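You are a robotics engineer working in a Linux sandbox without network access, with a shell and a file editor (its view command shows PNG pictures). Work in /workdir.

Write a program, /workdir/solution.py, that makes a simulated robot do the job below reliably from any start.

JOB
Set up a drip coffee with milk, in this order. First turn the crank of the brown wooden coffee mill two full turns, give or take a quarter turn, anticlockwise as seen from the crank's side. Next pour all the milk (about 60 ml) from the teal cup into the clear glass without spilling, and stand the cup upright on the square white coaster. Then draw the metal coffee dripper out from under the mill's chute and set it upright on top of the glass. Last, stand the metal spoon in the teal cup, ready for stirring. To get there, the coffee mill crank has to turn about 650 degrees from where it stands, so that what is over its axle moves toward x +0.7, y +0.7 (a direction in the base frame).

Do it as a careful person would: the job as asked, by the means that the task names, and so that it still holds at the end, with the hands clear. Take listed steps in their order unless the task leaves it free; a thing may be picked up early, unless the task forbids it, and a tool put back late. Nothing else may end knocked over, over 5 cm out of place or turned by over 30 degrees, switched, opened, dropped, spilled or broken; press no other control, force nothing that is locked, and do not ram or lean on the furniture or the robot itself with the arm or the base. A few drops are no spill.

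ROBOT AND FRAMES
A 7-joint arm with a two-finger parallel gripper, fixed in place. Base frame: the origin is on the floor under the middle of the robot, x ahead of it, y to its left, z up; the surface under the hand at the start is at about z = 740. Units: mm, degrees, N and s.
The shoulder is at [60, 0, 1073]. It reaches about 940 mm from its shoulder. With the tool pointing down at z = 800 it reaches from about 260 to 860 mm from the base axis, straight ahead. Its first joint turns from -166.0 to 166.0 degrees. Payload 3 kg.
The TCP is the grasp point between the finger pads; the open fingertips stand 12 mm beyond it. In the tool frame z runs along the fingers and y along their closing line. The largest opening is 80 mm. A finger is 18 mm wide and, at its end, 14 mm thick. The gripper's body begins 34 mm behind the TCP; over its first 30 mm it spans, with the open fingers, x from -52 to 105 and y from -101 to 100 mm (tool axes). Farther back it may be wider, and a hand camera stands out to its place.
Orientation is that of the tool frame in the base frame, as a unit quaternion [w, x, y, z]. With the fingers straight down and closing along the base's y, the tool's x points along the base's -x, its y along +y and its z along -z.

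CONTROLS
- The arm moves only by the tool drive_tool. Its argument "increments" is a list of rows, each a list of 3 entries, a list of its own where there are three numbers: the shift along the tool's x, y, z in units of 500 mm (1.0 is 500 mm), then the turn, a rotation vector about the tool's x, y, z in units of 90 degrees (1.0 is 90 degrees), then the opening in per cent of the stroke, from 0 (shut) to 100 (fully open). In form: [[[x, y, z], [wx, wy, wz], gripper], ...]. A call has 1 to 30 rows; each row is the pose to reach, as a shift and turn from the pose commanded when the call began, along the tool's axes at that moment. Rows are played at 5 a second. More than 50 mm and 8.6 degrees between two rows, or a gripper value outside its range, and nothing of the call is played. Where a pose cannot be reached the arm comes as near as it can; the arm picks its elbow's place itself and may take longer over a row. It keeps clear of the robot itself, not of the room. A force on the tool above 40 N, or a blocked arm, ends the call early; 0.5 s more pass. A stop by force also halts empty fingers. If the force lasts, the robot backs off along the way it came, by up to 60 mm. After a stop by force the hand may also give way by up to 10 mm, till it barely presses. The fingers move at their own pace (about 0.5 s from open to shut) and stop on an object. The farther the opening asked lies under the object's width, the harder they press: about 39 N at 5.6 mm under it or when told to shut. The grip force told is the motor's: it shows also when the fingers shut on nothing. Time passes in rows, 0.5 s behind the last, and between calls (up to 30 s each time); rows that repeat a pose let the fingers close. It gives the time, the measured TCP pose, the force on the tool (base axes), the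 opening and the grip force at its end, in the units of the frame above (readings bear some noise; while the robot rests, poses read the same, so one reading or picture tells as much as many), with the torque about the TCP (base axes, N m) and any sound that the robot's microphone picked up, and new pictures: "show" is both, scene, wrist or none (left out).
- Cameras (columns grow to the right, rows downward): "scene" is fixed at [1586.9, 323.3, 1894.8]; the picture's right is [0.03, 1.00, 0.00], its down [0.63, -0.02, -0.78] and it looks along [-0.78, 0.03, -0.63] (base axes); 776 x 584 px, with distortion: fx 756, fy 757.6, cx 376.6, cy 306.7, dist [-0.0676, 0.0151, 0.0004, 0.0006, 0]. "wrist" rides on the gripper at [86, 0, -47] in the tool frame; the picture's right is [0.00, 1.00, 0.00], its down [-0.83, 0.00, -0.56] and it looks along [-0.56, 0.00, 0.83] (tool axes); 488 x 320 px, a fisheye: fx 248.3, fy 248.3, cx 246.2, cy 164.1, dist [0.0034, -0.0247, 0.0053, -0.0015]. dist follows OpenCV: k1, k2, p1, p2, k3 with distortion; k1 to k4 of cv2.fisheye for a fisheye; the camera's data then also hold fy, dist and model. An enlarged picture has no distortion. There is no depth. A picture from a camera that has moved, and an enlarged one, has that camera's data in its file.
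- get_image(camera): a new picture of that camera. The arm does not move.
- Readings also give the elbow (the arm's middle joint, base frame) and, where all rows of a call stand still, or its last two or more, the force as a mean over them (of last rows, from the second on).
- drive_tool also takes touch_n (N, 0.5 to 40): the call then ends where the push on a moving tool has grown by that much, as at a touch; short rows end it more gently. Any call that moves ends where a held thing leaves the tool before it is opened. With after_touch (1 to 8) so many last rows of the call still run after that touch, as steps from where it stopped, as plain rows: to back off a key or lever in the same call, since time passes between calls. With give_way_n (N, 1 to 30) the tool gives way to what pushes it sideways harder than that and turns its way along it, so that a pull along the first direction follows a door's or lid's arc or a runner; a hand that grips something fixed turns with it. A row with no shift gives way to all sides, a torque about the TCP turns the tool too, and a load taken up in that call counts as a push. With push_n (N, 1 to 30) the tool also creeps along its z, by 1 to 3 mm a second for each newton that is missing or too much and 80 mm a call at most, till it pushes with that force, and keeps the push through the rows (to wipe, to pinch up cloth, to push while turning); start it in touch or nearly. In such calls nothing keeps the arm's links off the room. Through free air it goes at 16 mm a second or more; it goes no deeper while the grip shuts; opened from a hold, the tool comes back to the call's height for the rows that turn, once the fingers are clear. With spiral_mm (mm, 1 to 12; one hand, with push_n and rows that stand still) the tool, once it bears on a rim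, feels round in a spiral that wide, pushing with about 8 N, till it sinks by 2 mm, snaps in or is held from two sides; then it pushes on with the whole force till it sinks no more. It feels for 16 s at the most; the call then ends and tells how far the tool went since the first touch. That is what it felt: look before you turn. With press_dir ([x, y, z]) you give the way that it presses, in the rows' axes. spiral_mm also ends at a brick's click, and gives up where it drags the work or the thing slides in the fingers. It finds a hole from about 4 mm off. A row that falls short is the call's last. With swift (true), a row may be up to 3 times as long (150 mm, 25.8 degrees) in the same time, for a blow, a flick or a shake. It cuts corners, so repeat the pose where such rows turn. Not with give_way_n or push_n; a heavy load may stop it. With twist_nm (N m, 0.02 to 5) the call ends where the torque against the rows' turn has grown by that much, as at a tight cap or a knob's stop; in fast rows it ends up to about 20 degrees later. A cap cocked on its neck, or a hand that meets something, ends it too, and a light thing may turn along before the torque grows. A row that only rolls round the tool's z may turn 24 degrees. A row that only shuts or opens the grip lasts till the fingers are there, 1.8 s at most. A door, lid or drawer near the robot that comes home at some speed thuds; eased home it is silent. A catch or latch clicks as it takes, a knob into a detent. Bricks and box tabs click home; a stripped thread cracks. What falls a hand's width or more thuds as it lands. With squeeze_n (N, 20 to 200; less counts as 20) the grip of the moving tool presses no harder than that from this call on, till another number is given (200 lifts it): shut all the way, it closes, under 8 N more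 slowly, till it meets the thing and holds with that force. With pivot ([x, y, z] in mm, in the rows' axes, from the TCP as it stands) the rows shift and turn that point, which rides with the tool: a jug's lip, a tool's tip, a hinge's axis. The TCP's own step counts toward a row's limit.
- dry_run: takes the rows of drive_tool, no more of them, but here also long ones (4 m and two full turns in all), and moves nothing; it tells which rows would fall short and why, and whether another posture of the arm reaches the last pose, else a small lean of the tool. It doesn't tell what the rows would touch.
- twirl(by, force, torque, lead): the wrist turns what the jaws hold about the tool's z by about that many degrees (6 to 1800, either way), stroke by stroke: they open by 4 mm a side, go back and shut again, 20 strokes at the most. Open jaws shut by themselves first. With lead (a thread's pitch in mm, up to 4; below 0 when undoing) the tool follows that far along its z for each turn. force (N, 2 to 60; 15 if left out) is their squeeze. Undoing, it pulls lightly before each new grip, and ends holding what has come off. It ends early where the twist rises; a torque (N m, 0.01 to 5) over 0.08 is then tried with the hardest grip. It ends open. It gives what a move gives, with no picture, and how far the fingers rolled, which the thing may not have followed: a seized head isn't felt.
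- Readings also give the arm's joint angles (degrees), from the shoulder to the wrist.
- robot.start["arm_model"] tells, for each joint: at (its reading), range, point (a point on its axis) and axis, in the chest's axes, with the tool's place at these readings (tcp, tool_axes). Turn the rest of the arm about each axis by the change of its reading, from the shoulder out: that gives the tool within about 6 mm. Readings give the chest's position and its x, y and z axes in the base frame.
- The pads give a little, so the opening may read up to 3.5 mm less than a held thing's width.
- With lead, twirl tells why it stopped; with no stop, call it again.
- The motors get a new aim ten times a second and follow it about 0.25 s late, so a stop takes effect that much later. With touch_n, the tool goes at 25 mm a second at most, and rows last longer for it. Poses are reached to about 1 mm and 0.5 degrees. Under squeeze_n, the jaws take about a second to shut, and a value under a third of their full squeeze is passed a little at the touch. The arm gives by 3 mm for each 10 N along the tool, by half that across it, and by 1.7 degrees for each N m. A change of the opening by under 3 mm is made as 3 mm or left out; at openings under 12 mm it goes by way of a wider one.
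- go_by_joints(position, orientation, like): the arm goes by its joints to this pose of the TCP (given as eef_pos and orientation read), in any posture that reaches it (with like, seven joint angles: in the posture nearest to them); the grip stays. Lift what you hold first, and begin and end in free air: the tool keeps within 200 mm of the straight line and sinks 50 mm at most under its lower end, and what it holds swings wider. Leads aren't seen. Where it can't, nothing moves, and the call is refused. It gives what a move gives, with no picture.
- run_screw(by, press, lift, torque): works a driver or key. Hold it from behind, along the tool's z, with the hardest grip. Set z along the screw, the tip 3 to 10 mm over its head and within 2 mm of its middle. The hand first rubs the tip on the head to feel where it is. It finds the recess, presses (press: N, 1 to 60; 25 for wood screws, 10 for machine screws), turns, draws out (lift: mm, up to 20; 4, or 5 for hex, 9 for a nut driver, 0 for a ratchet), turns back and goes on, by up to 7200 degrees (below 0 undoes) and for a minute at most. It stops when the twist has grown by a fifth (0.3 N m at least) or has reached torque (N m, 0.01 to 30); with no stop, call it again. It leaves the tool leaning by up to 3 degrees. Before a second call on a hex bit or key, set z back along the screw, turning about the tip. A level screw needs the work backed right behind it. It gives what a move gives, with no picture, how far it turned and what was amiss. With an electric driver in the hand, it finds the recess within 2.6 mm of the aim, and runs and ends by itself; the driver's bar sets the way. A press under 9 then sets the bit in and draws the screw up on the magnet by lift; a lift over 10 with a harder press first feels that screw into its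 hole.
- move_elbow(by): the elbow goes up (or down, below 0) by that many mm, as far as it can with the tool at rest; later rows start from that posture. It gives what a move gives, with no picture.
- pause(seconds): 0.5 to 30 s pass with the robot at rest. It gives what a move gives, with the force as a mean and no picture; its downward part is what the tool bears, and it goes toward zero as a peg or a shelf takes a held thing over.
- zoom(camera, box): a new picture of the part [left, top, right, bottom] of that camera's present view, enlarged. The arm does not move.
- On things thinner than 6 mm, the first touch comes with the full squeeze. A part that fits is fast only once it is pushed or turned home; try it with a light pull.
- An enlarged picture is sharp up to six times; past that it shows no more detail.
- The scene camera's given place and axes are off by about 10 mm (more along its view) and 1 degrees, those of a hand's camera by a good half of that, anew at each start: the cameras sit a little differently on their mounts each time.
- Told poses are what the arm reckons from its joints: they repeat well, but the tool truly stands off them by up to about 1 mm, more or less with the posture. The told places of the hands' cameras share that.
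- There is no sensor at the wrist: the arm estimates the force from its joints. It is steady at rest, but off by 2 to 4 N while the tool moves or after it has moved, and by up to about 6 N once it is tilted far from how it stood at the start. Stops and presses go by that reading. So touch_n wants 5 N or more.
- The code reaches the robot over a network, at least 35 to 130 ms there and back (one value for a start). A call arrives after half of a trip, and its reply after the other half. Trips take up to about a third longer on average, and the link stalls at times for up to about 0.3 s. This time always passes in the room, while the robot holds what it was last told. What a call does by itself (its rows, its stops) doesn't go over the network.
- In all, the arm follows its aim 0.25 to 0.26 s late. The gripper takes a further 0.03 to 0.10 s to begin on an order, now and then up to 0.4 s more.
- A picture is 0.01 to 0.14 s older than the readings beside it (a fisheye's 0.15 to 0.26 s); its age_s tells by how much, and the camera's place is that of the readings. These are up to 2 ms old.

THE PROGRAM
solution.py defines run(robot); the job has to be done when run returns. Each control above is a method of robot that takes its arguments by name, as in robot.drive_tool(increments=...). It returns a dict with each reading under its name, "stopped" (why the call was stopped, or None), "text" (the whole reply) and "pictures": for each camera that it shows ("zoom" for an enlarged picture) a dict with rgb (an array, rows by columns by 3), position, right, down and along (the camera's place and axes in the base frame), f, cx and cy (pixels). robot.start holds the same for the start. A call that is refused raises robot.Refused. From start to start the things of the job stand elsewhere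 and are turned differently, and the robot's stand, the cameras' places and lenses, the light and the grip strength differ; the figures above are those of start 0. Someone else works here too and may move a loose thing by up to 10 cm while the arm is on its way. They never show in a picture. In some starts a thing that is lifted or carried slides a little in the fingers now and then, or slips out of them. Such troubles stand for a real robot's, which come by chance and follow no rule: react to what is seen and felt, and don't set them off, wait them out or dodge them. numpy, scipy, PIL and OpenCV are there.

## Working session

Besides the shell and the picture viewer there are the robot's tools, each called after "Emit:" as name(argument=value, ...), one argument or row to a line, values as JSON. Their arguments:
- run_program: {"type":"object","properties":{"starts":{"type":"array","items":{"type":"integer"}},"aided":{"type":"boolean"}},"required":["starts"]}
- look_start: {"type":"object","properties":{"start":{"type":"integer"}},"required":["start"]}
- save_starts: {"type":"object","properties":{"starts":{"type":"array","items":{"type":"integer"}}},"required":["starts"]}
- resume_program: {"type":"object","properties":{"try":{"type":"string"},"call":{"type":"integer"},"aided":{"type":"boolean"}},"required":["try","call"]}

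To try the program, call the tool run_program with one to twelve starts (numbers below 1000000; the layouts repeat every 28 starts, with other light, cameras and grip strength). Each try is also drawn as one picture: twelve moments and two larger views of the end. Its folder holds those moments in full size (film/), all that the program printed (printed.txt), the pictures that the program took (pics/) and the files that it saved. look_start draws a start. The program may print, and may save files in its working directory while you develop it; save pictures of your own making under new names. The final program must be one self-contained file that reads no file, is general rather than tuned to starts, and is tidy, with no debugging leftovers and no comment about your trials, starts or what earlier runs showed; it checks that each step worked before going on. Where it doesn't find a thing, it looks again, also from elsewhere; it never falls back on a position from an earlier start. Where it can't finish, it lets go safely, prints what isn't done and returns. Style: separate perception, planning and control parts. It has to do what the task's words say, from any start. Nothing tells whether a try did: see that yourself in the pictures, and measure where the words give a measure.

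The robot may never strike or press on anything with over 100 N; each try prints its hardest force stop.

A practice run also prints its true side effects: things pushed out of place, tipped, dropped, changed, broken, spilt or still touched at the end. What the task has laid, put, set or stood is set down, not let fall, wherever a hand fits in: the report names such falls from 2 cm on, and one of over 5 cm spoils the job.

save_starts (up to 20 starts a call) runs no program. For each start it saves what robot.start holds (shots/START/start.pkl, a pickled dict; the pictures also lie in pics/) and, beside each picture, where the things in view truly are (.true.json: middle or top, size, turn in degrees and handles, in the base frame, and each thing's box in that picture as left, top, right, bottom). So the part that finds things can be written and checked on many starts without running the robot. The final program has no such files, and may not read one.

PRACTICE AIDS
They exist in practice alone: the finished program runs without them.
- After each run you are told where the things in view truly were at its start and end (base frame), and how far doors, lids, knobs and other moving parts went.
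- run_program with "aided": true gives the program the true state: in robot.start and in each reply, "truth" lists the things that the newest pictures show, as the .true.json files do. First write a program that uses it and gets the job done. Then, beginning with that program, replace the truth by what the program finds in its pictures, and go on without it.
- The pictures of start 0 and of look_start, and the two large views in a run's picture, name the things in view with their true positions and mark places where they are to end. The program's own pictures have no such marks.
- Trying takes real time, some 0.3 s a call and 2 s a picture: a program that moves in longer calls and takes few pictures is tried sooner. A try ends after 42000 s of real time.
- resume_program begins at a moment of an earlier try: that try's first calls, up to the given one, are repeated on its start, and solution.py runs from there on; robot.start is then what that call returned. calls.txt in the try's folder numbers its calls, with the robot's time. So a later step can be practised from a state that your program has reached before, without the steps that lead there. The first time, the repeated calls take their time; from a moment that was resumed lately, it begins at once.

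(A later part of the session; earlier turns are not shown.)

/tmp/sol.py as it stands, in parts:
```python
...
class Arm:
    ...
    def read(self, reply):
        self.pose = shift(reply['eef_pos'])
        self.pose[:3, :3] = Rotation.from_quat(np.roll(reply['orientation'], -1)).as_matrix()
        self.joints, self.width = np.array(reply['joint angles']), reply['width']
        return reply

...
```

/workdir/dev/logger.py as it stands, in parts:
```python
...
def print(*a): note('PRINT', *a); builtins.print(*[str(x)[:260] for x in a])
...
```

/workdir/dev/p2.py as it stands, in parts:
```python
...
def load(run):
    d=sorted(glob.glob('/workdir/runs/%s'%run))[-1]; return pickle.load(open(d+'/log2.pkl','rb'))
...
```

```bash
cd /workdir && sed -n 261,490p src/c_plan.py
```

```text
    def lift(self, routes, name, height=25):
        def ways(route):
            for back in (0, 20, 40):
                yield [shift(height * Z - back * heading(aim(route.pose)[0])) @ route.pose], back / 20
        return self.extend(routes, ways, WIDTH[name], without=[name], keep=30)

    @staticmethod
    def transfers(route, goals, lifts):
        """Ways for the held thing from where it is to each goal (pose, penalty): up, across, down."""
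        thing = route.pose @ inverse(route.grip)
        for goal, penalty in goals:
            for lift in lifts:
                height = max(thing[2, 3], goal[2, 3], TABLE + lift)
                way = [shift(Z * (height - end[2, 3])) @ end for end in (thing, goal)] + [goal]
                yield [pose @ route.grip for pose in way], penalty + lift / 100

    @staticmethod
    def facing(route, point, azimuth):
        """Upright pose of the held thing at the point, with the fingers toward the azimuth."""
        return standing(point, azimuth - aim(route.grip)[0])

    def bring(self, routes, name, to):
        """To high up and just short of another thing, which the wrist camera then sees past the held one."""
        spot = self.scene.top(to) * [1, 1, 0] + Z * (TABLE + LIFTS[0])

        def ways(route):
            goals = [(self.facing(route, spot - 110 * heading(azimuth), azimuth), 0)
                     for azimuth in self.outward(spot) + np.arange(-150, 151, 25)]
            return self.transfers(route, goals, LIFTS)
        return self.extend(routes, ways, WIDTH[name], name, keep=70)

    def set_on(self, routes, name, on):
        """Legs: to where the other thing is seen from afar; from near by; to just over it; down and away."""
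        spot = self.scene.top(on)

        def nearer(route):
            azimuth = aim(route.pose)[0]
            goals = [(self.facing(route, spot - 60 * heading(azimuth + swing) + height * Z, azimuth + swing),
                      abs(swing) / 100 + height / 60) for swing in (0, -25, 25) for height in (30, 120)]
            return self.transfers(route, goals, (0,))

        def over(route):
            return self.transfers(route, [(self.facing(route, spot + OVER * Z, aim(route.pose)[0]), 0)], (0,))
        routes = self.extend(self.bring(routes, name, on), nearer, WIDTH[name], name, keep=70)
        return self.leave(self.extend(routes, over, WIDTH[name], name), name, on)

    def leave(self, routes, name, *others, sink=OVER, keep=16):
        def ways(route):
            down = shift(-sink * Z) @ route.pose
            yield [down, shift(15 * Z) @ down @ shift(-50 * Z)], 0
        return self.extend(routes, ways, OPENING[name], without=[name, *others], keep=keep)

    def put_aside(self, routes, name):
        """Legs: to over bare table near by; down and away."""
        under = (routes[0].pose @ inverse(routes[0].grip))[:3, 3] * [1, 1, 0] + TABLE * Z
        spots = disc(under, 300, 35)
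        spots = spots[self.scene.room.footing(spots) > (75 if name == 'spoon' else 50)]

        def ways(route):
            goals = [(self.facing(route, spot + OVER * Z, aim(route.pose)[0] + swing), np.linalg.norm(spot - under) / 150)
                     for spot in spots for swing in (0, -45, 45)]
            return self.transfers(route, goals, LIFTS[:1])
        return self.leave(self.extend(routes, ways, WIDTH[name], name), name)

    def foresee(self, routes, name, sequel):
        """Of routes that put a thing aside, the one after which the sequel goes best."""
        now, tried, rated = self.scene.at[name], [], []
        for route in routes:
            place = route.legs[-1][0] @ inverse(route.grip)
            if any(displacement(name, place, other) < 24 for other in tried):
                continue
            if len(tried) == 14 or (rated and route.cost + 5 > min(other.cost for other in rated)):
                break
            tried.append(place)
            self.scene.at[name] = place
            rated += [route._replace(cost=risen.cost + after.cost)
                      for risen in self.rise([route], OPENING[name]) for after in sequel()[:1]]
        self.scene.at[name] = now
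        return sorted(rated, key=lambda route: route.cost)

    # ---- the crank -----------------------------------------------------------------

    def strokes(self, start, end):
        """Poses of each stroke from one crank angle to another, and whether it pinches the knob."""
        mill = self.scene.at['mill']
        while start < end:
            stroke = next(stroke for stroke in STROKES if stroke.start <= start % 360 < stroke.end)
            offset = start - start % 360
            stop = min(end, offset + stroke.end)
            poses = []
            for angle in np.linspace(start, stop, int((stop - start) / 5) + 2):
                roll = np.interp(angle - offset, [stroke.start, stroke.end], stroke.rolls)
                knob = carry(crank_pose(np.eye(4), angle), np.array([KNOB.low[0] + 10, 0, CRANK_RADIUS]))
                poses.append(mill @ shift(knob) @ turn(X, roll) @ tool_pose([0, 0, 0], 0, 90 - stroke.lean) @ shift(-Z))
            yield poses, stroke.pinch, stop
            start = stop

    def off_knob(self, pose):
        """The pose drawn back square to the axle."""
        axle = self.scene.at['mill'][:3, 0]
        return shift(-70 * unit(pose[:3, 2] - axle * (axle @ pose[:3, 2]))) @ pose

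    def take_knob(self, angle):
        """Routes onto the knob, from postures that can also make a whole turn."""
        poses = [pose for stroke, _, _ in self.strokes(angle, angle + 360) for pose in (stroke[0], stroke[-1])]
        routes = [Route(0, np.eye(4), poses[0], joints, [], None, poses[0]) for joints in self.kinematics.postures(poses[0])]
        routes = self.extend(routes, lambda route: self.ways_up(self.off_knob(route.pose)), OPENING['knob'],
                             without=['crank'], side=True)
        return self.extend(routes, lambda route: [(poses, 0)], OPENING['knob'], without=['crank', 'mill'])

    # ---- the cup -------------------------------------------------------------------

    def pour(self, routes):
        """Legs: to near the glass; to the brink, with the lip over it; on about the lip till the cup is empty."""
        mouth = self.scene.top('glass')
        taper = np.degrees(np.arctan2(CUP.top_radius - CUP.bottom_radius, CUP.top))

        def tipped(route, azimuth, tilt):
            height = max(12, 8 + 28 * np.tan(np.radians(90 - taper - tilt)))
            spin = turn(Z, aim(route.pose)[0] - aim(route.grip)[0] - azimuth)
            return (standing(mouth, azimuth) @ shift([-8, 0, height]) @ turn(Y, tilt)
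                    @ shift([-CUP.top_radius, 0, -CUP.top]) @ spin @ route.grip)

        def ways(route):
            for aside in (0, -18, 18, -36, 36):
                azimuth = aim(route.pose)[0] + aside
                yield [tipped(route, azimuth, tilt) for tilt in (40, 50, 60, 70, 80, 92, 105)], abs(aside) / 40
        return [route._replace(legs=route.legs[:-1] + [route.legs[-1][:1], route.legs[-1][1:]])
                for route in self.extend(self.bring(routes, 'cup', 'glass'), ways, WIDTH['cup'], 'cup')]

    # ---- the dripper ---------------------------------------------------------------

    def sheltered(self):
        """Whether the dripper stands under the mill's head."""
        local = carry(inverse(self.scene.at['mill']), self.scene.at['dripper'][:3, 3])
        return distance_to(MILL_HEAD, local * [1, 1, 0] + Z * MILL_HEAD.low[2]) < DRIPPER.top_radius + 10

    def take_sheltered_dripper(self):
        """With level fingers from the mill's front: the camera passes the head, the hand the flange."""
        spot, inward = self.scene.at['dripper'][:3, 3], bearing(self.scene.at['mill'][:3, 1])
        grasps = [(standing(spot, inward + swing), tool_pose([-short, 0, DRIPPER.top - low], 0, pitch), (short - 8) / 2)
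                  for swing in range(-30, 31, 10) for pitch, short, low in ((5, 9, 5), (5, 14, 7), (5, 19, 7))]
        ease_off = shift(10 * Z - 3 * heading(inward))
        return self.extend(self.reach('dripper', grasps, 50), lambda route: [([ease_off @ route.pose], 0)],
                           WIDTH['dripper'], without=['dripper'], keep=8)

    def draw_out(self, routes):
        """Legs: out from under the head to over bare table; down and away."""
        mill = self.scene.at['mill']
        spots = carry(mill, np.array([(x, y, 0) for x in range(-150, 181, 30) for y in (-120, -100, -75, -50, -25)], float))
        spots = spots[distance_to(MILL_BASE, carry(inverse(mill), spots)) > FLANGE.top_radius + 4]
        footing = self.scene.room.footing(spots)

        def ways(route):
            thing = route.pose @ inverse(route.grip)
            for spot, room in zip(spots[footing > 22], footing[footing > 22]):
                for swing in (0, -20, 20, -40, 40):
                    goal = self.facing(route, spot + OVER * Z, aim(route.pose)[0] + swing)
                    way = [shift(-15 * mill[:3, 1]) @ thing, goal]
                    yield [pose @ route.grip for pose in way], max(0, 50 - room) / 8 + apart(goal, self.scene.at['glass'])[0] / 80
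        routes = self.leave(self.extend(routes, ways, WIDTH['dripper'], 'dripper', keep=120), 'dripper', keep=120)
        return self.foresee(routes, 'dripper', lambda: self.set_on(self.take_round('dripper'), 'dripper', 'glass'))

    # ---- the spoon -----------------------------------------------------------------

    @staticmethod
    def spoon_grip(along, azimuth, pitch):
        """The fingertips end just over the table."""
        return tool_pose([along, 0, 2 + 12 * np.sin(np.radians(pitch)) + 9 * abs(np.cos(np.radians(pitch)))], azimuth, pitch)

    def take_spoon_by_end(self):
        """The fingers point toward the bowl, so that they still point down when the bowl does."""
        grasps = [(self.scene.at['spoon'], self.spoon_grip(along, azimuth, pitch), abs(along + 56) / 10 + penalty)
                  for along in (-66, -56, -46) for azimuth, pitch, penalty in ((0, 52, 0), (0, 64, 0.5), (0, 76, 1.5), (0, 88, 2.5), (180, 105, 3), (180, 92, 3))]
        return self.lift(self.reach('spoon', grasps, 70), 'spoon')

    def take_spoon_anyhow(self):
        grasps = [(self.scene.at['spoon'], self.spoon_grip(along, azimuth, pitch), abs(along) / 100)
                  for along in (-66, -40, -15, 15) for azimuth in (0, 180) for pitch in (52, 70, 90)]
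        return self.lift(self.reach('spoon', grasps, 70), 'spoon')

    def park_spoon(self, routes):
        """Legs: to over bare table where the hand has room to take the handle's end; down and away."""
        middle = self.scene.at['spoon'][:3, 3]
        places = np.array([standing([middle[0] + x, middle[1] + y, TABLE], azimuth) for x in range(-300, 301, 25)
                           for y in range(-300, 301, 25) for azimuth in range(0, 360, 20)])
        places = places[self.scene.room.footing(carry(places, np.outer(np.linspace(-70, 70, 6), X))).min(1) > 20]
        grip = shift(OVER * Z) @ self.spoon_grip(-56, 0, 52)
        spheres = np.vstack([moved(self.spoon_grip(-56, 0, 52), hand_balls(OPENING['spoon'])[FINGER_BALLS:]),
                             moved(grip, hand_balls(OPENING['spoon'])), thing_balls('spoon') + [0, 0, OVER, 10]])
        spheres = moved(places, spheres)
        length, angle = apart(places, self.scene.at['spoon'])
        costs = self.crowding(spheres, ['spoon']) + self.cramping(spheres) + length / 300 + angle / 300
        goals = []
        for i in np.argsort(costs):
            if len(goals) == 40 or not np.isfinite(costs[i]):
                break
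            place = shift(OVER * Z) @ places[i]
            if all(length > 45 or angle > 30 for length, angle in (apart(place, other) for other, _ in goals)):
                goals.append((place, (costs[i] - costs.min()) / 2))
        routes = self.extend(routes[:10], lambda route: self.transfers(route, goals, (0, 185)), WIDTH['spoon'], 'spoon', keep=150)
        return self.foresee(self.leave(routes, 'spoon', keep=150), 'spoon', lambda: self.stand_spoon(self.take_spoon_by_end()))

    def stand_spoon(self, routes):
        """Legs: still level, to high beside the cup; bowl down, to just over it; into it and away."""
        mouth = self.scene.top('cup')

        def beside(route):
            goals = [(standing(mouth + 130 * Z, azimuth) @ shift([-15, aside, 0]), 0)
                     for azimuth in self.outward(mouth) + np.arange(-165, 166, 30) for aside in (-75, 75)]
            return self.transfers(route, goals, (0,))

        def over(route):
            azimuth = aim(route.pose)[0] - aim(route.grip)[0]
            for swing in (0, -25, 25):
                goal = standing(mouth + OVER * Z, azimuth + swing) @ shift(4 * X) @ turn(Y, 77) @ shift([-BOWL.high[0], 0, -5])
                yield [goal @ route.grip], abs(swing) / 100
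        routes = self.extend(self.extend(routes, beside, WIDTH['spoon'], 'spoon', keep=40), over, WIDTH['spoon'], 'spoon')
        return self.leave(routes, 'spoon', sink=CUP.top + OVER - 4)
```

```bash
cd /workdir && cat src/d_control.py
```

```text
# ======================================================================================
# Control
# ======================================================================================

class Arm:
    """The robot's controls in terms of poses."""

    def __init__(self, robot):
        self.robot = robot
        self.read(robot.start)
        self.goal, self.opening = self.pose, OPEN

    def read(self, reply):
        self.pose = shift(reply['eef_pos'])
        self.pose[:3, :3] = Rotation.from_quat(np.roll(reply['orientation'], -1)).as_matrix()
        self.joints, self.width = np.array(reply['joint angles']), reply['width']
        return reply

    def drive(self, poses, **options):
        """Play the poses as rows; tells why the arm stopped early, if it did."""
        for chunk in np.array_split(poses, (len(poses) + 21) // 22):
            rows = [[(row[:3, 3] / 500).tolist(), (Rotation.from_matrix(row[:3, :3]).as_rotvec(degrees=True) / 90).tolist(),
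                     100 * self.opening / OPEN] for row in inverse(self.goal) @ chunk]
            reply = self.read(self.robot.drive_tool(increments=rows, **options))
            length, angle = apart(self.pose, chunk[-1])
            if reply['stopped'] or length > 12 or angle > 5:
                self.goal = self.pose
                return reply['stopped'] or 'the arm fell short'
            self.goal = chunk[-1]
        return None

    def move(self, way, step=20, step_angle=7, smooth=False, **options):
        """Along the way, halting briefly at its corners unless it is smooth."""
        poses = []
        for start, end in zip([self.goal, *way], way):
            if max(apart(start, end)) > 0.05:
                poses += list(resample(np.array([[start, end]]), step, step_angle)[0]) + ([] if smooth else [end])
        stop = self.drive(np.array(poses), **options) if poses else None
        if stop:
            raise Trouble(stop)

    def feel(self, pose, step):
        """Toward the pose; tells whether the tool touched something on the way."""
        stop = self.drive(resample(np.array([[self.goal, pose]]), step, 7)[0], touch_n=6)
        if stop and 'left' in stop:
            raise Trouble(stop)
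        return stop is not None

    def jaws(self, opening, squeeze=200):
        self.opening = opening
        self.drive(np.array([self.goal, self.goal]), squeeze_n=squeeze)

    def go_by_joints(self, pose, joints):
        quaternion = np.roll(Rotation.from_matrix(pose[:3, :3]).as_quat(), 1)
        reply = self.read(self.robot.go_by_joints(position=pose[:3, 3].tolist(), orientation=quaternion.tolist(),
                                                  like=joints.tolist()))
        self.goal = self.pose if reply['stopped'] else pose
        if reply['stopped']:
            raise Trouble(reply['stopped'])

    def raise_elbow(self):
        with suppress(self.robot.Refused):
            self.read(self.robot.move_elbow(by=200))

    def wait(self, seconds):
        self.read(self.robot.pause(seconds=seconds))


class Skills:
    """Getting about, looking, taking and setting down; each raises Trouble where it goes wrong."""

    def __init__(self, robot):
        self.robot, self.arm = robot, Arm(robot)
        self.scene = Scene(View(robot.start['pictures']['wrist'], self.arm.pose, OPEN, np.eye(4)))
        self.planner = Planner(Kinematics(robot.start), self.scene)
        self.held, self.grip = None, np.eye(4)
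        self.setbacks = 0       # in a row

    def here(self):
        return [Route(0, self.grip, self.arm.goal, self.arm.joints, [], None, None)]

    def is_low(self):
        return self.arm.goal[2, 3] < HOVER - 65

    def rise(self):
        """Empty-handed up to the hovering height."""
        if self.is_low():
            self.arm.move(self.planner.first(self.planner.rise(self.here(), self.arm.opening), 'rise').side[0])

    def hover(self, pose, joints):
        """To a high pose in the posture given, by way of folded postures if need be; tells whether it got there."""
        self.rise()
        direct = [[]] if self.planner.sweep(self.arm.joints, joints) < 2 else []
        for stations in direct + [self.planner.detour(self.arm.joints, joints)]:
            with suppress(self.robot.Refused):
                for station in (*stations, (pose, joints)):
                    self.arm.go_by_joints(*station)
                return True
        return False

    # ---- looking ---------------------------------------------------------------------

    def picture(self, target=None, radius=0):
        """A wrist picture at rest, enlarged on the ball round the target if there is one."""
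        self.arm.wait(0.5)
        box = None if target is None else self.scene.window(self.arm.pose, target, radius)
        if box is None:
            picture = self.robot.get_image(camera='wrist')['pictures']['wrist']
        else:
            picture = self.robot.zoom(camera='wrist', box=box)['pictures']['zoom']
        return View(picture, self.arm.pose, self.arm.width, self.scene.mount)

    def views_of(self, target, distance, sides, radius=None, screens=()):
        """Pictures from sides given as (swing, elevation); after a setback, from somewhere else."""
        views, aside = [], 20 * ((self.setbacks + 1) % 3 - 1)
        for swing, elevation in sides:
            stations = self.planner.viewpoints(target, distance, swing + aside, elevation, screens)
            if not any(self.hover(*station) for station in islice(stations, 6)):
                raise Trouble('there is no place to look from')
            views.append(self.picture(target, radius) if radius else self.picture())
        return views

    def look_for(self, name):
        """Find a thing afresh from high up, from other sides and farther round if need be; gives the views."""
        self.scene.seen.discard(name)
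        for radius, sides in ((120, ((-25, 64), (25, 86))), (220, ((55, 62), (-55, 72), (0, 100))),
                              (400, ((0, 55), (-90, 75), (90, 75)))):
            views = self.views_of(self.scene.top(name), 280 + radius, sides, radius + 60, self.scene.opaque(name))
            if self.scene.find(name, views, radius):
                return views
        raise Trouble(f'the {name} is not to be seen')

    def check_hold(self):
        """Update how the held thing sits in the fingers; tells how far it has slid."""
        before, self.grip = self.grip, self.scene.grip_on(self.held, self.picture(), self.grip)
        return apart(before, self.grip)[0]

    def glance(self, name):
        """Update a thing's place from where the hand is; tells whether it is seen."""
        if self.held:
            self.check_hold()
        view = self.picture(self.scene.top(name), 140)
        if self.held:
            view.blank(moved(self.arm.pose @ inverse(self.grip), thing_balls(self.held)) + [0, 0, 0, 3])
        return self.scene.find(name, [view], 110)

    def confirm(self, name, tolerance):
        """Look that a thing is still about where the plan has it."""
        before = self.scene.at[name]
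        if not self.glance(name):
            if self.held:
                self.carry(self.planner.first(self.planner.lift(self.here(), self.held, 130), 'look from higher up').legs[0])
                self.glance(name)
            raise Trouble(f'the {name} is not where it was')
        if displacement(name, before, self.scene.at[name]) > tolerance:
            raise Trouble(f'the {name} has been moved')

    # ---- taking and setting down -------------------------------------------------------

    def grips(self, name):
        return abs(self.arm.width - WIDTH[name]) < 7

    def go_in(self, name, routes):
        """Along the way in of the best route that the arm can begin, to short of its grasp; gives that route."""
        for i in range(5):
            route = self.planner.first(routes[i:], f'take the {name}')
            (before, beside, above), joints = route.side
            if self.hover(above, joints):
                self.arm.jaws(OPENING[name])
                self.arm.move([beside, before])
                return route
        raise Trouble(f'the arm finds no way to the {name}')

    def take(self, name, routes):
        """Go in, aiming anew twice from close by, close on the thing and lift it; gives the route taken."""
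        route = self.go_in(name, routes)
        planned, before = self.scene.at[name], route.side[0][0]
        halfway = (before + route.grasp) / 2
        for start, end, tolerance in ((before, halfway, 20), (halfway, route.grasp, 8)):
            self.confirm(name, tolerance)
            start, end = self.scene.at[name] @ inverse(planned) @ [start, end]
            self.arm.move([start])
            if self.arm.feel(end, 5) and apart(self.arm.pose, end)[0] > 4:
                raise Trouble(f'the fingers met something short of the {name}')
        self.scene.seen.discard(name)
        self.arm.jaws(0)
        if not self.grips(name):
            raise Trouble(f'the fingers missed the {name}')
        self.held, self.grip = name, route.grip
        grasp = self.arm.goal
        self.carry([route.legs[0][0] @ inverse(route.grasp) @ grasp])
        if self.check_hold() > 8:
            self.arm.feel(grasp, 1.5)
            self.let_go()
            raise Trouble(f'the {name} has slid in the fingers')
        return route

    def let_go(self):
        self.scene.at[self.held] = self.arm.pose @ inverse(self.grip)
        self.arm.jaws(OPENING[self.held])
        self.held, self.grip = None, np.eye(4)

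    def carry(self, way):
        self.arm.move(way, step=20, step_angle=5)
        if not self.grips(self.held):
            raise Trouble(f'the {self.held} has slipped')

    def deliver(self, routes, to, tolerances=(20, 12)):
        """Carry the held thing to another, aiming anew after each leg that has a tolerance; gives the last leg."""
        route = self.planner.first(routes, f'bring the {self.held} to the {to}')
        planned = self.scene.top(to)

        def aimed(leg):
            return list(shift(self.scene.top(to) - planned) @ leg @ inverse(route.grip) @ self.grip)
        for leg, tolerance in zip_longest(route.legs[:-1], tolerances):
            self.carry(aimed(leg))
            if tolerance:
                self.confirm(to, tolerance)
        return aimed(route.legs[-1])

    def put(self, way, looks_right=lambda: True):
        """Lower the held thing till it stands, let go and draw back."""
        (down, away), over, name = way, self.arm.goal, self.held
        touched = self.arm.feel(shift(12 * Z) @ down, 5) or self.arm.feel(shift(-8 * Z) @ down, 1.5)
        if not touched or self.arm.pose[2, 3] - down[2, 3] > 18 or not looks_right():
            self.carry([over])
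            raise Trouble(f'the {name} did not come down where it should')
        self.let_go()
        self.arm.move([self.arm.goal @ inverse(down) @ away], step=15)

    def put_aside(self, route=None):
        """Set the held thing on the bare table: by the last legs of the route, or else near by."""
        route = route or self.planner.first(self.planner.put_aside(self.here(), self.held), f'put the {self.held} aside')
        across, down = (leg @ inverse(route.grip) @ self.grip for leg in route.legs[-2:])
        self.carry(across)
        self.put(down)

    def recover(self, keep_hold):
        """After trouble, get to where a step can begin: with a sound hold, or with the hand empty and clear."""
        self.arm.raise_elbow()
        self.arm.wait(0.5)
        if self.held and not self.grips(self.held):
            pose = self.arm.pose @ inverse(self.grip)
            self.scene.at[self.held] = standing([*pose[:2, 3], TABLE], bearing(pose[:3, 0]))
            self.held, self.grip = None, np.eye(4)
        if self.held:
            if not keep_hold:
                self.put_aside()
        elif self.is_low():
            if self.arm.opening == 0 and self.arm.width > 3:
                self.arm.jaws(min(OPEN, self.arm.width + 16))
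            for route in self.planner.back_off(self.here(), self.arm.opening)[:1]:
                self.arm.move(route.legs[0], step=15)


class Barista(Skills):
    """The steps of the job.  A step looks first and acts if there is need, so that doing it again checks it."""
    CRANK_TURN, CRANK_SLACK = 690, 30

    def __init__(self, robot):
        super().__init__(robot)
        self.crank_start = self.crank_angle = self.empty_cup_views = None
        self.surveyed = self.ground = self.poured = self.spilt = self.spoon_in_cup = False

    def undone(self):
        """What is still to do, in order, as (words, step)."""
        steps = [('find the things', self.survey, self.surveyed),
                 ('turn the crank', self.grind, self.ground),
                 ('pour the milk', self.empty_cup, self.poured),
                 ('stand the cup on the coaster', self.empty_cup, self.scene.stands_on('cup', 'coaster', 16)),
                 ('set the dripper on the glass', self.cap_glass, self.scene.stands_on('dripper', 'glass', 11)),
                 ('stand the spoon in the cup', self.stand_spoon, self.spoon_in_cup)]
        return [(words, step) for words, step, done in steps if not done]

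    def work(self):
        """Go on with the first step that is not done, till all are or there is no getting on."""
        keep_hold = True
        for _ in range(30):
            if self.spoon_in_cup or self.setbacks == 6:
                break
            words, step = self.undone()[0]
            try:
                if self.setbacks:
                    self.recover(keep_hold)
                step()
                self.setbacks = 0
            except (Trouble, self.robot.Refused) as trouble:
                print(f'While trying to {words}: {trouble}')
                self.setbacks += 1
                keep_hold = self.setbacks % 3 > 0 and not isinstance(trouble, NoWay)

    def stand_clear(self):
        try:
            self.recover(keep_hold=False)
            self.rise()
        except (Trouble, self.robot.Refused) as trouble:
            print(f'While standing clear: {trouble}')

    def holds(self, name):
        """Whether the hand holds that thing; any other is put aside."""
        if self.held not in (None, name):
            self.put_aside()
        return self.held == name

    def survey(self):
        """Look round from where the scene camera aims, then over the tall things seen."""
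        camera, shoulder = self.robot.start['pictures']['scene'], self.planner.kinematics.shoulder
        eye, sight = np.array(camera['position']), np.array(camera['along'])
        middle = self.planner.outward(eye + sight * (TABLE - eye[2]) / sight[2])
        foot, views = np.array([*shoulder[:2], TABLE + 50]), []

        def overlook(*stations):
            for azimuth, reach, swing, elevation in stations:
                views.extend(self.views_of(foot + reach * heading(azimuth), 480, [(swing, elevation)]))
        overlook((middle - 11, 560, -35, 60), (middle, 450, 180, 104), (middle + 11, 540, 35, 86))
        for aside, swing in ((33, 40), (60, -40), (90, 25), (120, -25)):
            overlook((middle + aside, 560, 20, 62), (middle - aside, 540, -20, 74))
            if self.scene.sketch(views, foot):
                spots = [pose[:3, 3] - foot for pose in self.scene.at.values()]
                azimuths, reach = [wrap(bearing(spot) - middle) + middle for spot in spots], np.linalg.norm(spots, axis=1).mean()
                low, high = min(azimuths) - 15, max(azimuths) + 15
                overlook((low, reach - 80, swing, 72), (low, reach + 150, -swing, 58), ((low + high) / 2, reach + 200, swing, 56),
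                         (high, reach + 150, swing, 58), (high, reach - 80, -swing, 72), ((low + high) / 2, reach - 100, 0, 92))
                self.surveyed = self.scene.sketch(views, foot) and self.scene.survey(views)
                if self.surveyed:
                    return
        raise Trouble('not all things are to be seen')

    def look_at_mill(self):
        """Update the mill's place and the crank's angle, which counts on over whole turns; gives the views."""
        target = carry(self.scene.at['mill'], np.array([-40, 0, 140.0]))
        along_axle = (wrap(bearing(self.scene.at['mill'][:3, 0]) - self.planner.outward(target)), 52)
        for radius, swing, sides in ((110, 45, ((40, 55), (0, 104), (-50, 62))), (250, 180, ((60, 70), (0, 60), (-60, 80)))):
            views = self.views_of(target, 230 + radius, (*sides, along_axle), radius + 30)
            angle = self.scene.find_mill(views, radius, swing)
            if angle is not None:
                self.crank_angle = angle if self.crank_angle is None else self.crank_angle + wrap(angle - self.crank_angle)
                return views
        raise Trouble('the mill and its crank are not to be seen')

    def grind(self):
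        views = self.look_at_mill()
        if self.crank_start is None:
            self.crank_start = self.crank_angle
        self.ground = self.crank_angle - self.crank_start > self.CRANK_TURN - self.CRANK_SLACK
        if self.ground:
            self.scene.at['dripper'] = self.scene.at['mill'] @ shift(UNDER_CHUTE)
            return
        self.go_in('knob', self.planner.take_knob(self.crank_angle))
        view = self.picture()
        angles = [self.scene.find_crank(some, self.crank_angle) for some in ([view], views + 3 * [view])]
        if None in angles:
            raise Trouble('the knob is not where it was')
        try:
            self.turn_crank(angles[1], self.crank_start + self.CRANK_TURN)
        finally:
            self.arm.jaws(OPENING['knob'])
            self.arm.move([self.planner.off_knob(self.arm.goal)])

    def turn_crank(self, start, end):
        for i, (poses, pinch, angle) in enumerate(self.planner.strokes(start, end)):
            if i == 0 and self.arm.feel(poses[0], 5):
                raise Trouble('the fingers met something short of the knob')
            self.arm.jaws(OPENING['knob'])
            self.arm.move(poses[:1], smooth=True)
            self.arm.jaws(0 if pinch else WIDTH['knob'] + 2.5, squeeze=20)
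            if pinch and abs(self.arm.width - WIDTH['knob']) > 4:
                raise Trouble('the fingers missed the knob')
            self.arm.move(poses[1:], smooth=True)
            self.crank_angle, self.scene.at['crank'] = angle, crank_pose(self.scene.at['mill'], angle)

    def empty_cup(self):
        """Pour the milk and stand the cup on the coaster."""
        plan, scene = self.planner, self.scene
        if not self.holds('cup'):
            self.look_for('coaster')
            views = self.look_for('cup')
            self.poured = self.poured and not scene.shows_milk('cup', views)
            if not self.poured:
                self.look_for('glass')
            elif scene.stands_on('cup', 'coaster', 16):
                return
            routes = plan.take_round('cup')
            self.take('cup', plan.set_on(routes, 'cup', 'coaster') if self.poured else plan.pour(routes))
        if not self.poured:
            self.pour(self.deliver(plan.pour(self.here()), 'glass'))
        self.put(self.deliver(plan.set_on(self.here(), 'cup', 'coaster'), 'coaster'))

    def pour(self, way):
        """Tip the cup slowly, let it drain and tip it back the same way."""
        brink = self.arm.goal
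        try:
            self.arm.move(way, step=10, step_angle=2, smooth=True)
            self.arm.wait(3)
            self.poured = True
        finally:
            passed = [pose for pose in way if apart(pose, brink)[1] < apart(self.arm.goal, brink)[1]]
            self.arm.move(passed[::-1] + [brink], step=15, step_angle=5, smooth=True)
        self.arm.raise_elbow()

    def cap_glass(self):
        """Draw the dripper out, stand it on the table to take it from above, and set it on the glass."""
        plan = self.planner
        if not self.holds('dripper'):
            self.look_for('dripper')
            if self.scene.stands_on('dripper', 'glass', 11):
                return
            self.spilt = not self.scene.shows_milk('glass', self.look_for('glass'))
            if plan.sheltered():
                self.look_for('spoon')
                self.put_aside(self.take('dripper', plan.draw_out(plan.take_sheltered_dripper())))
                return
            self.take('dripper', plan.set_on(plan.take_round('dripper'), 'dripper', 'glass'))
        if aim(self.grip)[1] < 20:
            self.put_aside(plan.first(plan.draw_out(self.here()), 'put the dripper aside'))
        else:
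            self.put(self.deliver(plan.set_on(self.here(), 'dripper', 'glass'), 'glass'))

    def stand_spoon(self):
        """Where the hand has no room at the handle's end, the spoon is first laid elsewhere."""
        plan, scene = self.planner, self.scene
        if not self.holds('spoon'):
            views = self.look_for('cup')
            if not scene.left_at_cup('spoon'):
                self.empty_cup_views = views
            elif scene.shows_spoon_in_cup(views, self.empty_cup_views):
                self.spoon_in_cup = True
                self.look_for('dripper')
                return
            if not scene.stands_on('cup', 'coaster', 16):
                return
            self.look_for('spoon')
            routes = plan.stand_spoon(plan.take_spoon_by_end())
            cost = routes[0].cost if routes else np.inf
            parking = plan.park_spoon(plan.take_spoon_anyhow()) if cost > 12 else []
            if parking and parking[0].cost < cost - 2:
                self.put_aside(self.take('spoon', parking))
                return
            self.take('spoon', routes)
        self.put(self.deliver(plan.stand_spoon(self.here()), 'cup', [20]), lambda: scene.shows_cup(self.picture()))


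def run(robot):
    barista = Barista(robot)
    barista.work()
    barista.stand_clear()
    faults = [f'Not done: {words}' for words, _ in barista.undone()] + ['No milk was seen in the glass'] * barista.spilt
    print('\n'.join(faults) or 'The drip coffee is set up')
```

```bash
cd /workdir && ls runs/023_start50 runs/023_start50/film && cat dev/logger.py dev/p2.py dev/rp.py && tail -30 runs/023_start50/printed.txt | cut -c1-250
```

```text
runs/023_start50:
calls.txt
dev.txt
film
film.png
log2.pkl
moves.txt
pics
points.pkl
printed.txt
room.npz
solution.py

runs/023_start50/film:
00_0s.png
01_48s.png
02_102s.png
03_147s.png
04_186s.png
05_264s.png
06_330s.png
07_464s.png
08_575s.png
09_796s.png
10_933s.png
11_1053s.png


# ---- development logging (never steers) ----
import pickle, time, builtins
import resource
_C = open('moves.txt', 'w'); _F = open('dev.txt', 'w'); _T0 = time.time()
def note(*a):
    s = ' '.join(map(str, a)); builtins.print(s, file=_F, flush=True)
    if s.startswith('NOTE'): builtins.print(s[:220])
def print(*a): note('PRINT', *a); builtins.print(*[str(x)[:260] for x in a])
NAMES = {'cup': 'tooth mug', 'glass': 'glass', 'coaster': 'blank coaster', 'dripper': 'coffee dripper', 'spoon': 'spoon'}
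LOG, TRUTH, FRESH, CALLS, LAST = [], {}, [], [0], [0]
def true_pose(T, name):
    if name == 'mill':
        c = T['coffee mill crank']; yaw = bearing(-np.array(c['axis']))
        if 'coffee mill' in T and abs(wrap(T['coffee mill']['yaw'] - yaw)) < 2: yaw = T['coffee mill']['yaw']
        m = standing(c['pivot'], yaw) @ shift([70, 5, -142]); m[2, 3] = TABLE; return m
    t = T[NAMES[name]]; c = t['centre']; return standing([c[0], c[1], t['foot_top_z'][0]], t['yaw'])
LIMIT = 9999
class Enough(Exception): pass
class Spy:
    def __init__(s, robot): s.r = robot; s.start = robot.start; s.Refused = robot.Refused; s.take(robot.start)
    def take(s, reply):
        if 'truth' in reply and reply.get('pictures'):
            FRESH[:] = [t['name'] for t in reply['truth']]
            for t in reply['truth']:
                old = TRUTH.get(t['name'])
                if old and t['name'] in NAMES.values() and 'centre' in t and np.linalg.norm(np.subtract(t['centre'], old['centre'])) > 6:
                    key = [k for k, v in NAMES.items() if v == t['name']][0]
                    if key in B.scene.seen or key in ('glass', 'coaster'): note('NOTE truly moved', key, np.round(old['centre']), np.round(t['centre']), 'call', CALLS[0], 'tcp', B.arm.pose[:3, 3].round())
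                TRUTH[t['name']] = t
        if 'heard' in reply.get('text', '') or 'sound' in reply: note('  sound', reply.get('sound'), CALLS[0])
    def __getattr__(s, name):
        def call(**k):
            CALLS[0] += 1
            if CALLS[0] > LIMIT: raise Enough
            try: reply = getattr(s.r, name)(**k)
            except s.Refused as e: note('NOTE refused', name, e, np.round(k.get('like', 0)), 'from', B.arm.joints.round()); CALLS[0] -= 1; raise
            if 'eef_pos' in reply: builtins.print(CALLS[0], name, '%.0f' % (time.time() - _T0), reply.get('t'), np.round(reply['eef_pos']), np.round(reply['joint angles']), np.round(reply['wrist_force']), reply['width'], reply.get('stopped') or '', file=_C, flush=True)
            if name == 'drive_tool' and (reply['joint angles'][3] > 170.5 or abs(reply['joint angles'][2]) > 75): note('NOTE posture', CALLS[0], np.round(reply['joint angles']))
            s.take(reply)
            if reply.get('stopped'): note('  STOP', CALLS[0], reply['stopped'][:70], np.round(reply['eef_pos']), np.round(reply['wrist_force']))
            return reply
        return call
_picture = Skills.picture
def picture(self, *a):
    v = _picture(self, *a)
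    LOG.append(dict(png=cv2.imencode('.png', v.rgb)[1], lens=v.lens, focal=v.focal, centre=v.centre, in_tool=v.in_tool, tool=v.tool, truth=dict(TRUTH), fresh=list(FRESH), held=self.held, grip=self.grip, opening=self.arm.width, step=STEP[0], at=dict(self.scene.at), mount=self.scene.mount, call=CALLS[0]))
    if self.held and NAMES[self.held] in FRESH:
        t = TRUTH[NAMES[self.held]]; off = np.array(t['centre']) - carry(v.tool @ inverse(self.grip), Z * {'cup': 50, 'dripper': 30, 'spoon': 5}[self.held])
        note(('NOTE' if np.linalg.norm(off) > 8 or (self.held != 'spoon' and t.get('tilt', 0) > 6 and abs(aim(v.tool)[1] - aim(self.grip)[1]) < 5) else '  '), 'in hand', self.held, off.round(1), 'tilt', t.get('tilt'), 'w', self.arm.width, 'pic', len(LOG) - 1)
    return v
Skills.picture = picture
_search = search
def search(*a, **k):
    r = _search(*a, **k); LAST[0] = r[1]; return r
def err(scene, name):
    if not TRUTH or NAMES.get(name, 'coffee mill crank') not in TRUTH: return None
    G, P = true_pose(TRUTH, name), scene.at[name]
    if name == 'spoon' and apart(G, P)[1] > 90: G = G @ turn(Z, 180)
    return (P - G)[:3, 3].round(1), round(float(wrap(bearing(P[:3, 0]) - bearing(G[:3, 0]))), 1) if name in ('spoon', 'mill') else 0
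_find = Scene.find
def find(self, name, views, radius):
    before = self.at[name]; ok = _find(self, name, views, radius); e = err(self, name)
    bad = not ok or (e is not None and (np.linalg.norm(e[0]) > 5 or abs(e[1]) > 4))
    note('NOTE' if bad else '  ', 'find', name, len(views), ok, 'score %.2f' % LAST[0], 'shift %.1f' % displacement(name, before, self.at[name]), 'err', *(e or ()), 'pic', len(LOG) - 1, 'call', CALLS[0])
    return ok
Scene.find = find
_fc = Scene.find_crank
def find_crank(self, views, about):
    a = _fc(self, views, about); t = TRUTH.get('coffee mill crank', {}).get('now')
    note('NOTE' if a is None or (t is not None and abs(wrap(a - t)) > 6) else '  ', 'crank', len(views), a, 'true', t, 'score %.2f' % (self.rate('knob', views, crank_pose(self.at['mill'], a), 1.5, self.at['mill']) if a is not None else 0), 'mill %.2f' % self.rate('mill', views, self.at['mill'], 1.5, self.at['mill']), *(err(self, 'mill') or ()), 'pic', len(LOG) - 1)
    return a
Scene.find_crank = find_crank
for _n in ('sketch', 'survey', 'shows_milk', 'shows_spoon_in_cup', 'shows_cup'):
    def _w(self, *a, _f=getattr(Scene, _n), _n=_n):
        t = time.time(); r = _f(self, *a)
        note('  ', _n, r, '%.0fs' % (time.time() - t), *([(n, *(err(self, n) or ())) for n in self.at if n != 'crank'] if _n in ('sketch', 'survey') else []))
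        if _n == 'survey': pickle.dump(self.room.points.astype(np.float16), open('points.pkl', 'wb')); np.savez_compressed('room.npz', corner=self.room.corner, footings=self.room.footings, height=(self.room.gaps == 0).sum(2), bare=self.room.bare)
        return r
    setattr(Scene, _n, _w)
_first = Planner.first
def first(routes, purpose):
    r = _first(routes, purpose)
    if purpose != 'rise' or r.cost > 8: note('NOTE' if r.cost > 35 else '  ', 'plan', purpose, 'cost %.1f' % r.cost, 'aim', np.round(aim(r.pose)), 'call', CALLS[0])
    return r
Planner.first = staticmethod(first)
STEP = ['']
for _n in ('survey', 'grind', 'empty_cup', 'cap_glass', 'stand_spoon', 'recover'):
    def _w(self, *a, _f=getattr(Barista, _n), _n=_n, **k):
        STEP[0] = _n; note('==', _n, 'call', CALLS[0], 'pic', len(LOG), '%.0fs' % (time.time() - _T0)); return _f(self, *a, **k)
    setattr(Barista, _n, _w)
_init = Barista.__init__
def __init__(self, robot):
    global B; B = self; _init(self, robot)
Barista.__init__ = __init__
_run = run
def run(robot):
    np.set_printoptions(suppress=True, linewidth=200, legacy='1.25')
    try: _run(Spy(robot))
    except Enough: pass
    except Exception:
        import traceback; note(traceback.format_exc()); builtins.print('CRASH', traceback.format_exc()[-300:])
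    finally: note('rss', resource.getrusage(0).ru_maxrss // 1024, 'cpu %.0f' % time.process_time()); pickle.dump(LOG, open('log2.pkl', 'wb'))
import sys,glob,pickle,time,os
for f in ['src/a_head.py']+sorted(glob.glob('/workdir/src/b*.py'))+['src/c_plan.py']: exec(compile(open(os.path.join('/workdir',f)).read(),f,'exec'))
np.set_printoptions(suppress=True,linewidth=200,precision=2)
_s=open('/workdir/dev/logger.py').read(); exec(_s[_s.index('NAMES ='):_s.index('LOG, TRUTH')]); exec(_s[_s.index('def true_pose'):_s.index('class Spy')])
def mkview(e,mount=None):
    P=e['tool']@e['in_tool']; pic=dict(rgb=cv2.imdecode(e['png'],1),f=e['focal'][0],fy=e['focal'][1],cx=e['centre'][0],cy=e['centre'][1],position=P[:3,3],right=P[:3,0],down=P[:3,1],along=P[:3,2])
    if e['lens'] is not None: pic.update(model='fisheye',dist=e['lens'])
    return View(pic,e['tool'],e['opening'],e['mount'] if mount is None else mount)
def load(run):
    d=sorted(glob.glob('/workdir/runs/%s'%run))[-1]; return pickle.load(open(d+'/log2.pkl','rb'))
def save(ims,cols,name='a'):
    ims=[np.uint8(np.clip(np.nan_to_num(i),0,255)) for i in ims]; ims=[np.dstack([i]*3) if i.ndim==2 else i for i in ims]
    H=max(i.shape[0] for i in ims); W=max(i.shape[1] for i in ims); ims=[np.pad(i,((0,H-i.shape[0]),(0,W-i.shape[1]),(0,0))) for i in ims]
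    while len(ims)%cols: ims.append(ims[0]*0)
    cv2.imwrite('/workdir/pics/%s.png'%name,np.vstack([np.hstack(ims[i:i+cols]) for i in range(0,len(ims),cols)])[...,::-1])
if __name__=='__main__' and sys.argv[0].endswith('p2.py'):
    L=load(sys.argv[1]); ims=[]
    for i in map(int,sys.argv[3:]):
        im=cv2.imdecode(L[i]['png'],1)
        if im.shape[0]>320: im=cv2.resize(im,(320,320),interpolation=cv2.INTER_AREA)
        cv2.putText(im,'%d %s'%(i,L[i]['step']),(5,15),0,0.5,(255,0,255),1); ims.append(im)
    save(ims,int(sys.argv[2])); print(len(L))
exec(open('/workdir/dev/rm.py').read().split("if __name__=='__main__' and sys.argv[0].endswith('rm.py')")[0])
def startno(run): return int(run.split('start')[1])
def kin(run):
    n=startno(run); n=n if os.path.exists(f'/workdir/shots/{n}') else n%28
    return Kinematics(pickle.load(open(f'/workdir/shots/{n}/start.pkl','rb')))
def cloud(run,L=None):
    L=L or load(run); f='/workdir/dev/cache/%s.pkl'%run; n=max(i for i,e in enumerate(L) if e['step']=='survey')+1
    if not os.path.exists(f):
        views=[mkview(e,L[n]['mount']) for e in L[:n]]; at=L[n]['at']
        around=np.concatenate([carry(at[name],ring(70,0)[0]) for name in ('cup','glass')])[None]
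        wood=np.nanmedian(np.concatenate([v.colours(around,3)[0] for v in views]),0)
        pickle.dump((wood,surface_points(views,wood)),open(f,'wb'))
    return n,pickle.load(open(f,'rb'))
def scene_at(run,i,L=None):
    L=L or load(run); n,(wood,pts)=cloud(run,L); at=L[n]['at']
    sc=Scene(mkview(L[0],L[n]['mount'])); sc.mount=L[n]['mount']; sc.wood=wood
    sc.room=Room(np.mean([at[k][:3,3] for k in ('mill','cup','glass')],0),*pts); sc.room.leave_out(at.items()); sc.at=dict(L[i]['at']); sc.seen=set(sc.at)
    return sc,Planner(kin(run),sc)
def desc(P,sc):
    L=inverse(sc.at['mill'])@P
    return '(%d,%d,%d|az%d p%d)'%(*L[:3,3],wrap(bearing(np.cross(Z,L[:3,1]))-90),np.degrees(np.arctan2(-L[2,2],L[2,0])))
NOTE find dripper 1 True score 0.42 shift 2.2 err [-1.3  7.   1. ] 0 pic 76 call 360
NOTE in hand dripper [ 3.3 -5.1  5.3] tilt 6 w 61.6 pic 77
NOTE in hand dripper [ 8.3 -5.9  7.2] tilt 6 w 61.6 pic 78
NOTE in hand dripper [ 8.3 -5.9  7.2] tilt 6 w 61.6 pic 79
NOTE in hand dripper [ 8.  -6.9  7.2] tilt 6 w 61.6 pic 80
NOTE in hand dripper [ 8.  -6.9  7.2] tilt 6 w 61.6 pic 81
While trying to stand the spoon in the cup: stopped in row 4: the held thing left the tool; the commanded pose is now the measured one
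NOTE plan take the spoon cost 65.0 aim [-160.   52.] call 431
While trying to stand the spoon in the cup: stopped in row 3: the held thing left the tool; the commanded pose is now the measured one
While trying to stand the spoon in the cup: stopped in row 3: the held thing left the tool; the commanded pose is now the measured one
NOTE find spoon 2 True score 0.57 shift 21.5 err [-2.8  1.1 15. ] 0.5 pic 114 call 524
NOTE find spoon 1 True score 0.51 shift 1.4 err [-3.3  1.2 15. ] -0.7 pic 115 call 529
NOTE find spoon 1 True score 0.55 shift 226.7 err [104.8  -4.3  15. ] 17.5 pic 116 call 533
While trying to stand the spoon in the cup: the spoon has been moved
NOTE find spoon 2 True score 0.56 shift 225.7 err [-2.2  2.2 15. ] -0.5 pic 120 call 549
NOTE find spoon 1 True score 0.51 shift 2.5 err [-4.3  1.3 15. ] -0.7 pic 121 call 554
NOTE find spoon 1 True score 0.54 shift 227.5 err [104.7  -3.8  15. ] 18.0 pic 122 call 558
While trying to stand the spoon in the cup: the spoon has been moved
NOTE find spoon 2 True score 0.55 shift 225.7 err [-2.3  1.6 15. ] 0.3 pic 126 call 574
NOTE find spoon 1 True score 0.51 shift 2.1 err [-3.9  1.5 15. ] -0.7 pic 127 call 579
NOTE find spoon 1 True score 0.55 shift 227.9 err [105.3  -4.9  15. ] 17.0 pic 128 call 583
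While trying to stand the spoon in the cup: the spoon has been moved
NOTE find spoon 2 True score 0.53 shift 226.8 err [-2.6  1.2 15. ] 0.8 pic 132 call 599
NOTE find spoon 1 True score 0.53 shift 2.3 err [-3.6  1.  15. ] -0.7 pic 133 call 604
NOTE find spoon 1 True score 0.53 shift 229.2 err [104.9 -14.3  15. ] 8.0 pic 134 call 608
While trying to stand the spoon in the cup: the spoon has been moved
NOTE find spoon 2 True score 0.56 shift 227.9 err [-2.1  2.2 15. ] -0.5 pic 138 call 624
NOTE find spoon 1 True score 0.52 shift 228.4 err [103.6 -21.9  15. ] 0.3 pic 139 call 629
While trying to stand the spoon in the cup: the spoon has been moved
Not done: stand the spoon in the cup
```

```bash
cd /workdir && python dev/p2.py 023_start50 4 51 54 55 56 76 77 78 83 89 90 91 94 109 110 111 114 115 116; python - <<'E'
exec(open('dev/rp.py').read())
L=load('023_start50')
for i in (50,51,55,56,57,58,76,77,83,90,91,94,97,103,110,111,114):
    T=L[i]['truth']; n='coffee dripper' if i<85 else 'spoon'
    print(i,L[i]['call'],n in L[i]['fresh'],{k:v for k,v in T[n].items() if k not in('box','name','size')})
E
```

```text
140
50 243 True {'centre': [404.0, 238.0, 775.0], 'yaw': -81.0, 'tilt': 6, 'foot_top_z': [738.0, 812.0]}
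51 246 True {'centre': [404.0, 238.0, 775.0], 'yaw': -81.0, 'tilt': 6, 'foot_top_z': [738.0, 812.0]}
55 261 True {'centre': [404.0, 238.0, 775.0], 'yaw': -81.0, 'tilt': 6, 'foot_top_z': [738.0, 812.0]}
56 267 True {'centre': [406.0, 240.0, 800.0], 'yaw': -81.0, 'tilt': 5, 'foot_top_z': [764.0, 836.0]}
57 276 True {'centre': [406.0, 240.0, 775.0], 'yaw': -82.0, 'tilt': 6, 'foot_top_z': [738.0, 812.0]}
58 279 True {'centre': [406.0, 240.0, 775.0], 'yaw': -82.0, 'tilt': 6, 'foot_top_z': [738.0, 812.0]}
76 360 True {'centre': [408.0, 244.0, 775.0], 'yaw': -81.0, 'tilt': 6, 'foot_top_z': [739.0, 811.0]}
77 366 True {'centre': [410.0, 246.0, 800.0], 'yaw': -82.0, 'tilt': 6, 'foot_top_z': [765.0, 835.0]}
83 388 True {'centre': [516.0, 249.0, 865.0], 'yaw': -57.0, 'tilt': 0, 'foot_top_z': [835.0, 895.0]}
90 414 True {'centre': [482.0, 141.0, 769.0], 'yaw': -45.0, 'tilt': 0, 'foot_top_z': [765.0, 774.0]}
91 422 True {'centre': [485.0, 137.0, 745.0], 'yaw': -46.0, 'tilt': 0, 'foot_top_z': [740.0, 750.0]}
94 431 True {'centre': [485.0, 137.0, 745.0], 'yaw': -46.0, 'tilt': 0, 'foot_top_z': [740.0, 750.0]}
97 451 True {'centre': [489.0, 136.0, 745.0], 'yaw': -46.0, 'tilt': 0, 'foot_top_z': [740.0, 750.0]}
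103 474 True {'centre': [489.0, 136.0, 770.0], 'yaw': -46.0, 'tilt': 0, 'foot_top_z': [765.0, 774.0]}
110 507 True {'centre': [302.0, 301.0, 770.0], 'yaw': -20.0, 'tilt': 0, 'foot_top_z': [766.0, 775.0]}
111 515 True {'centre': [286.0, 299.0, 741.0], 'yaw': -12.0, 'tilt': 11, 'foot_top_z': [725.0, 756.0]}
114 524 True {'centre': [286.0, 299.0, 741.0], 'yaw': -12.0, 'tilt': 11, 'foot_top_z': [725.0, 756.0]}
```

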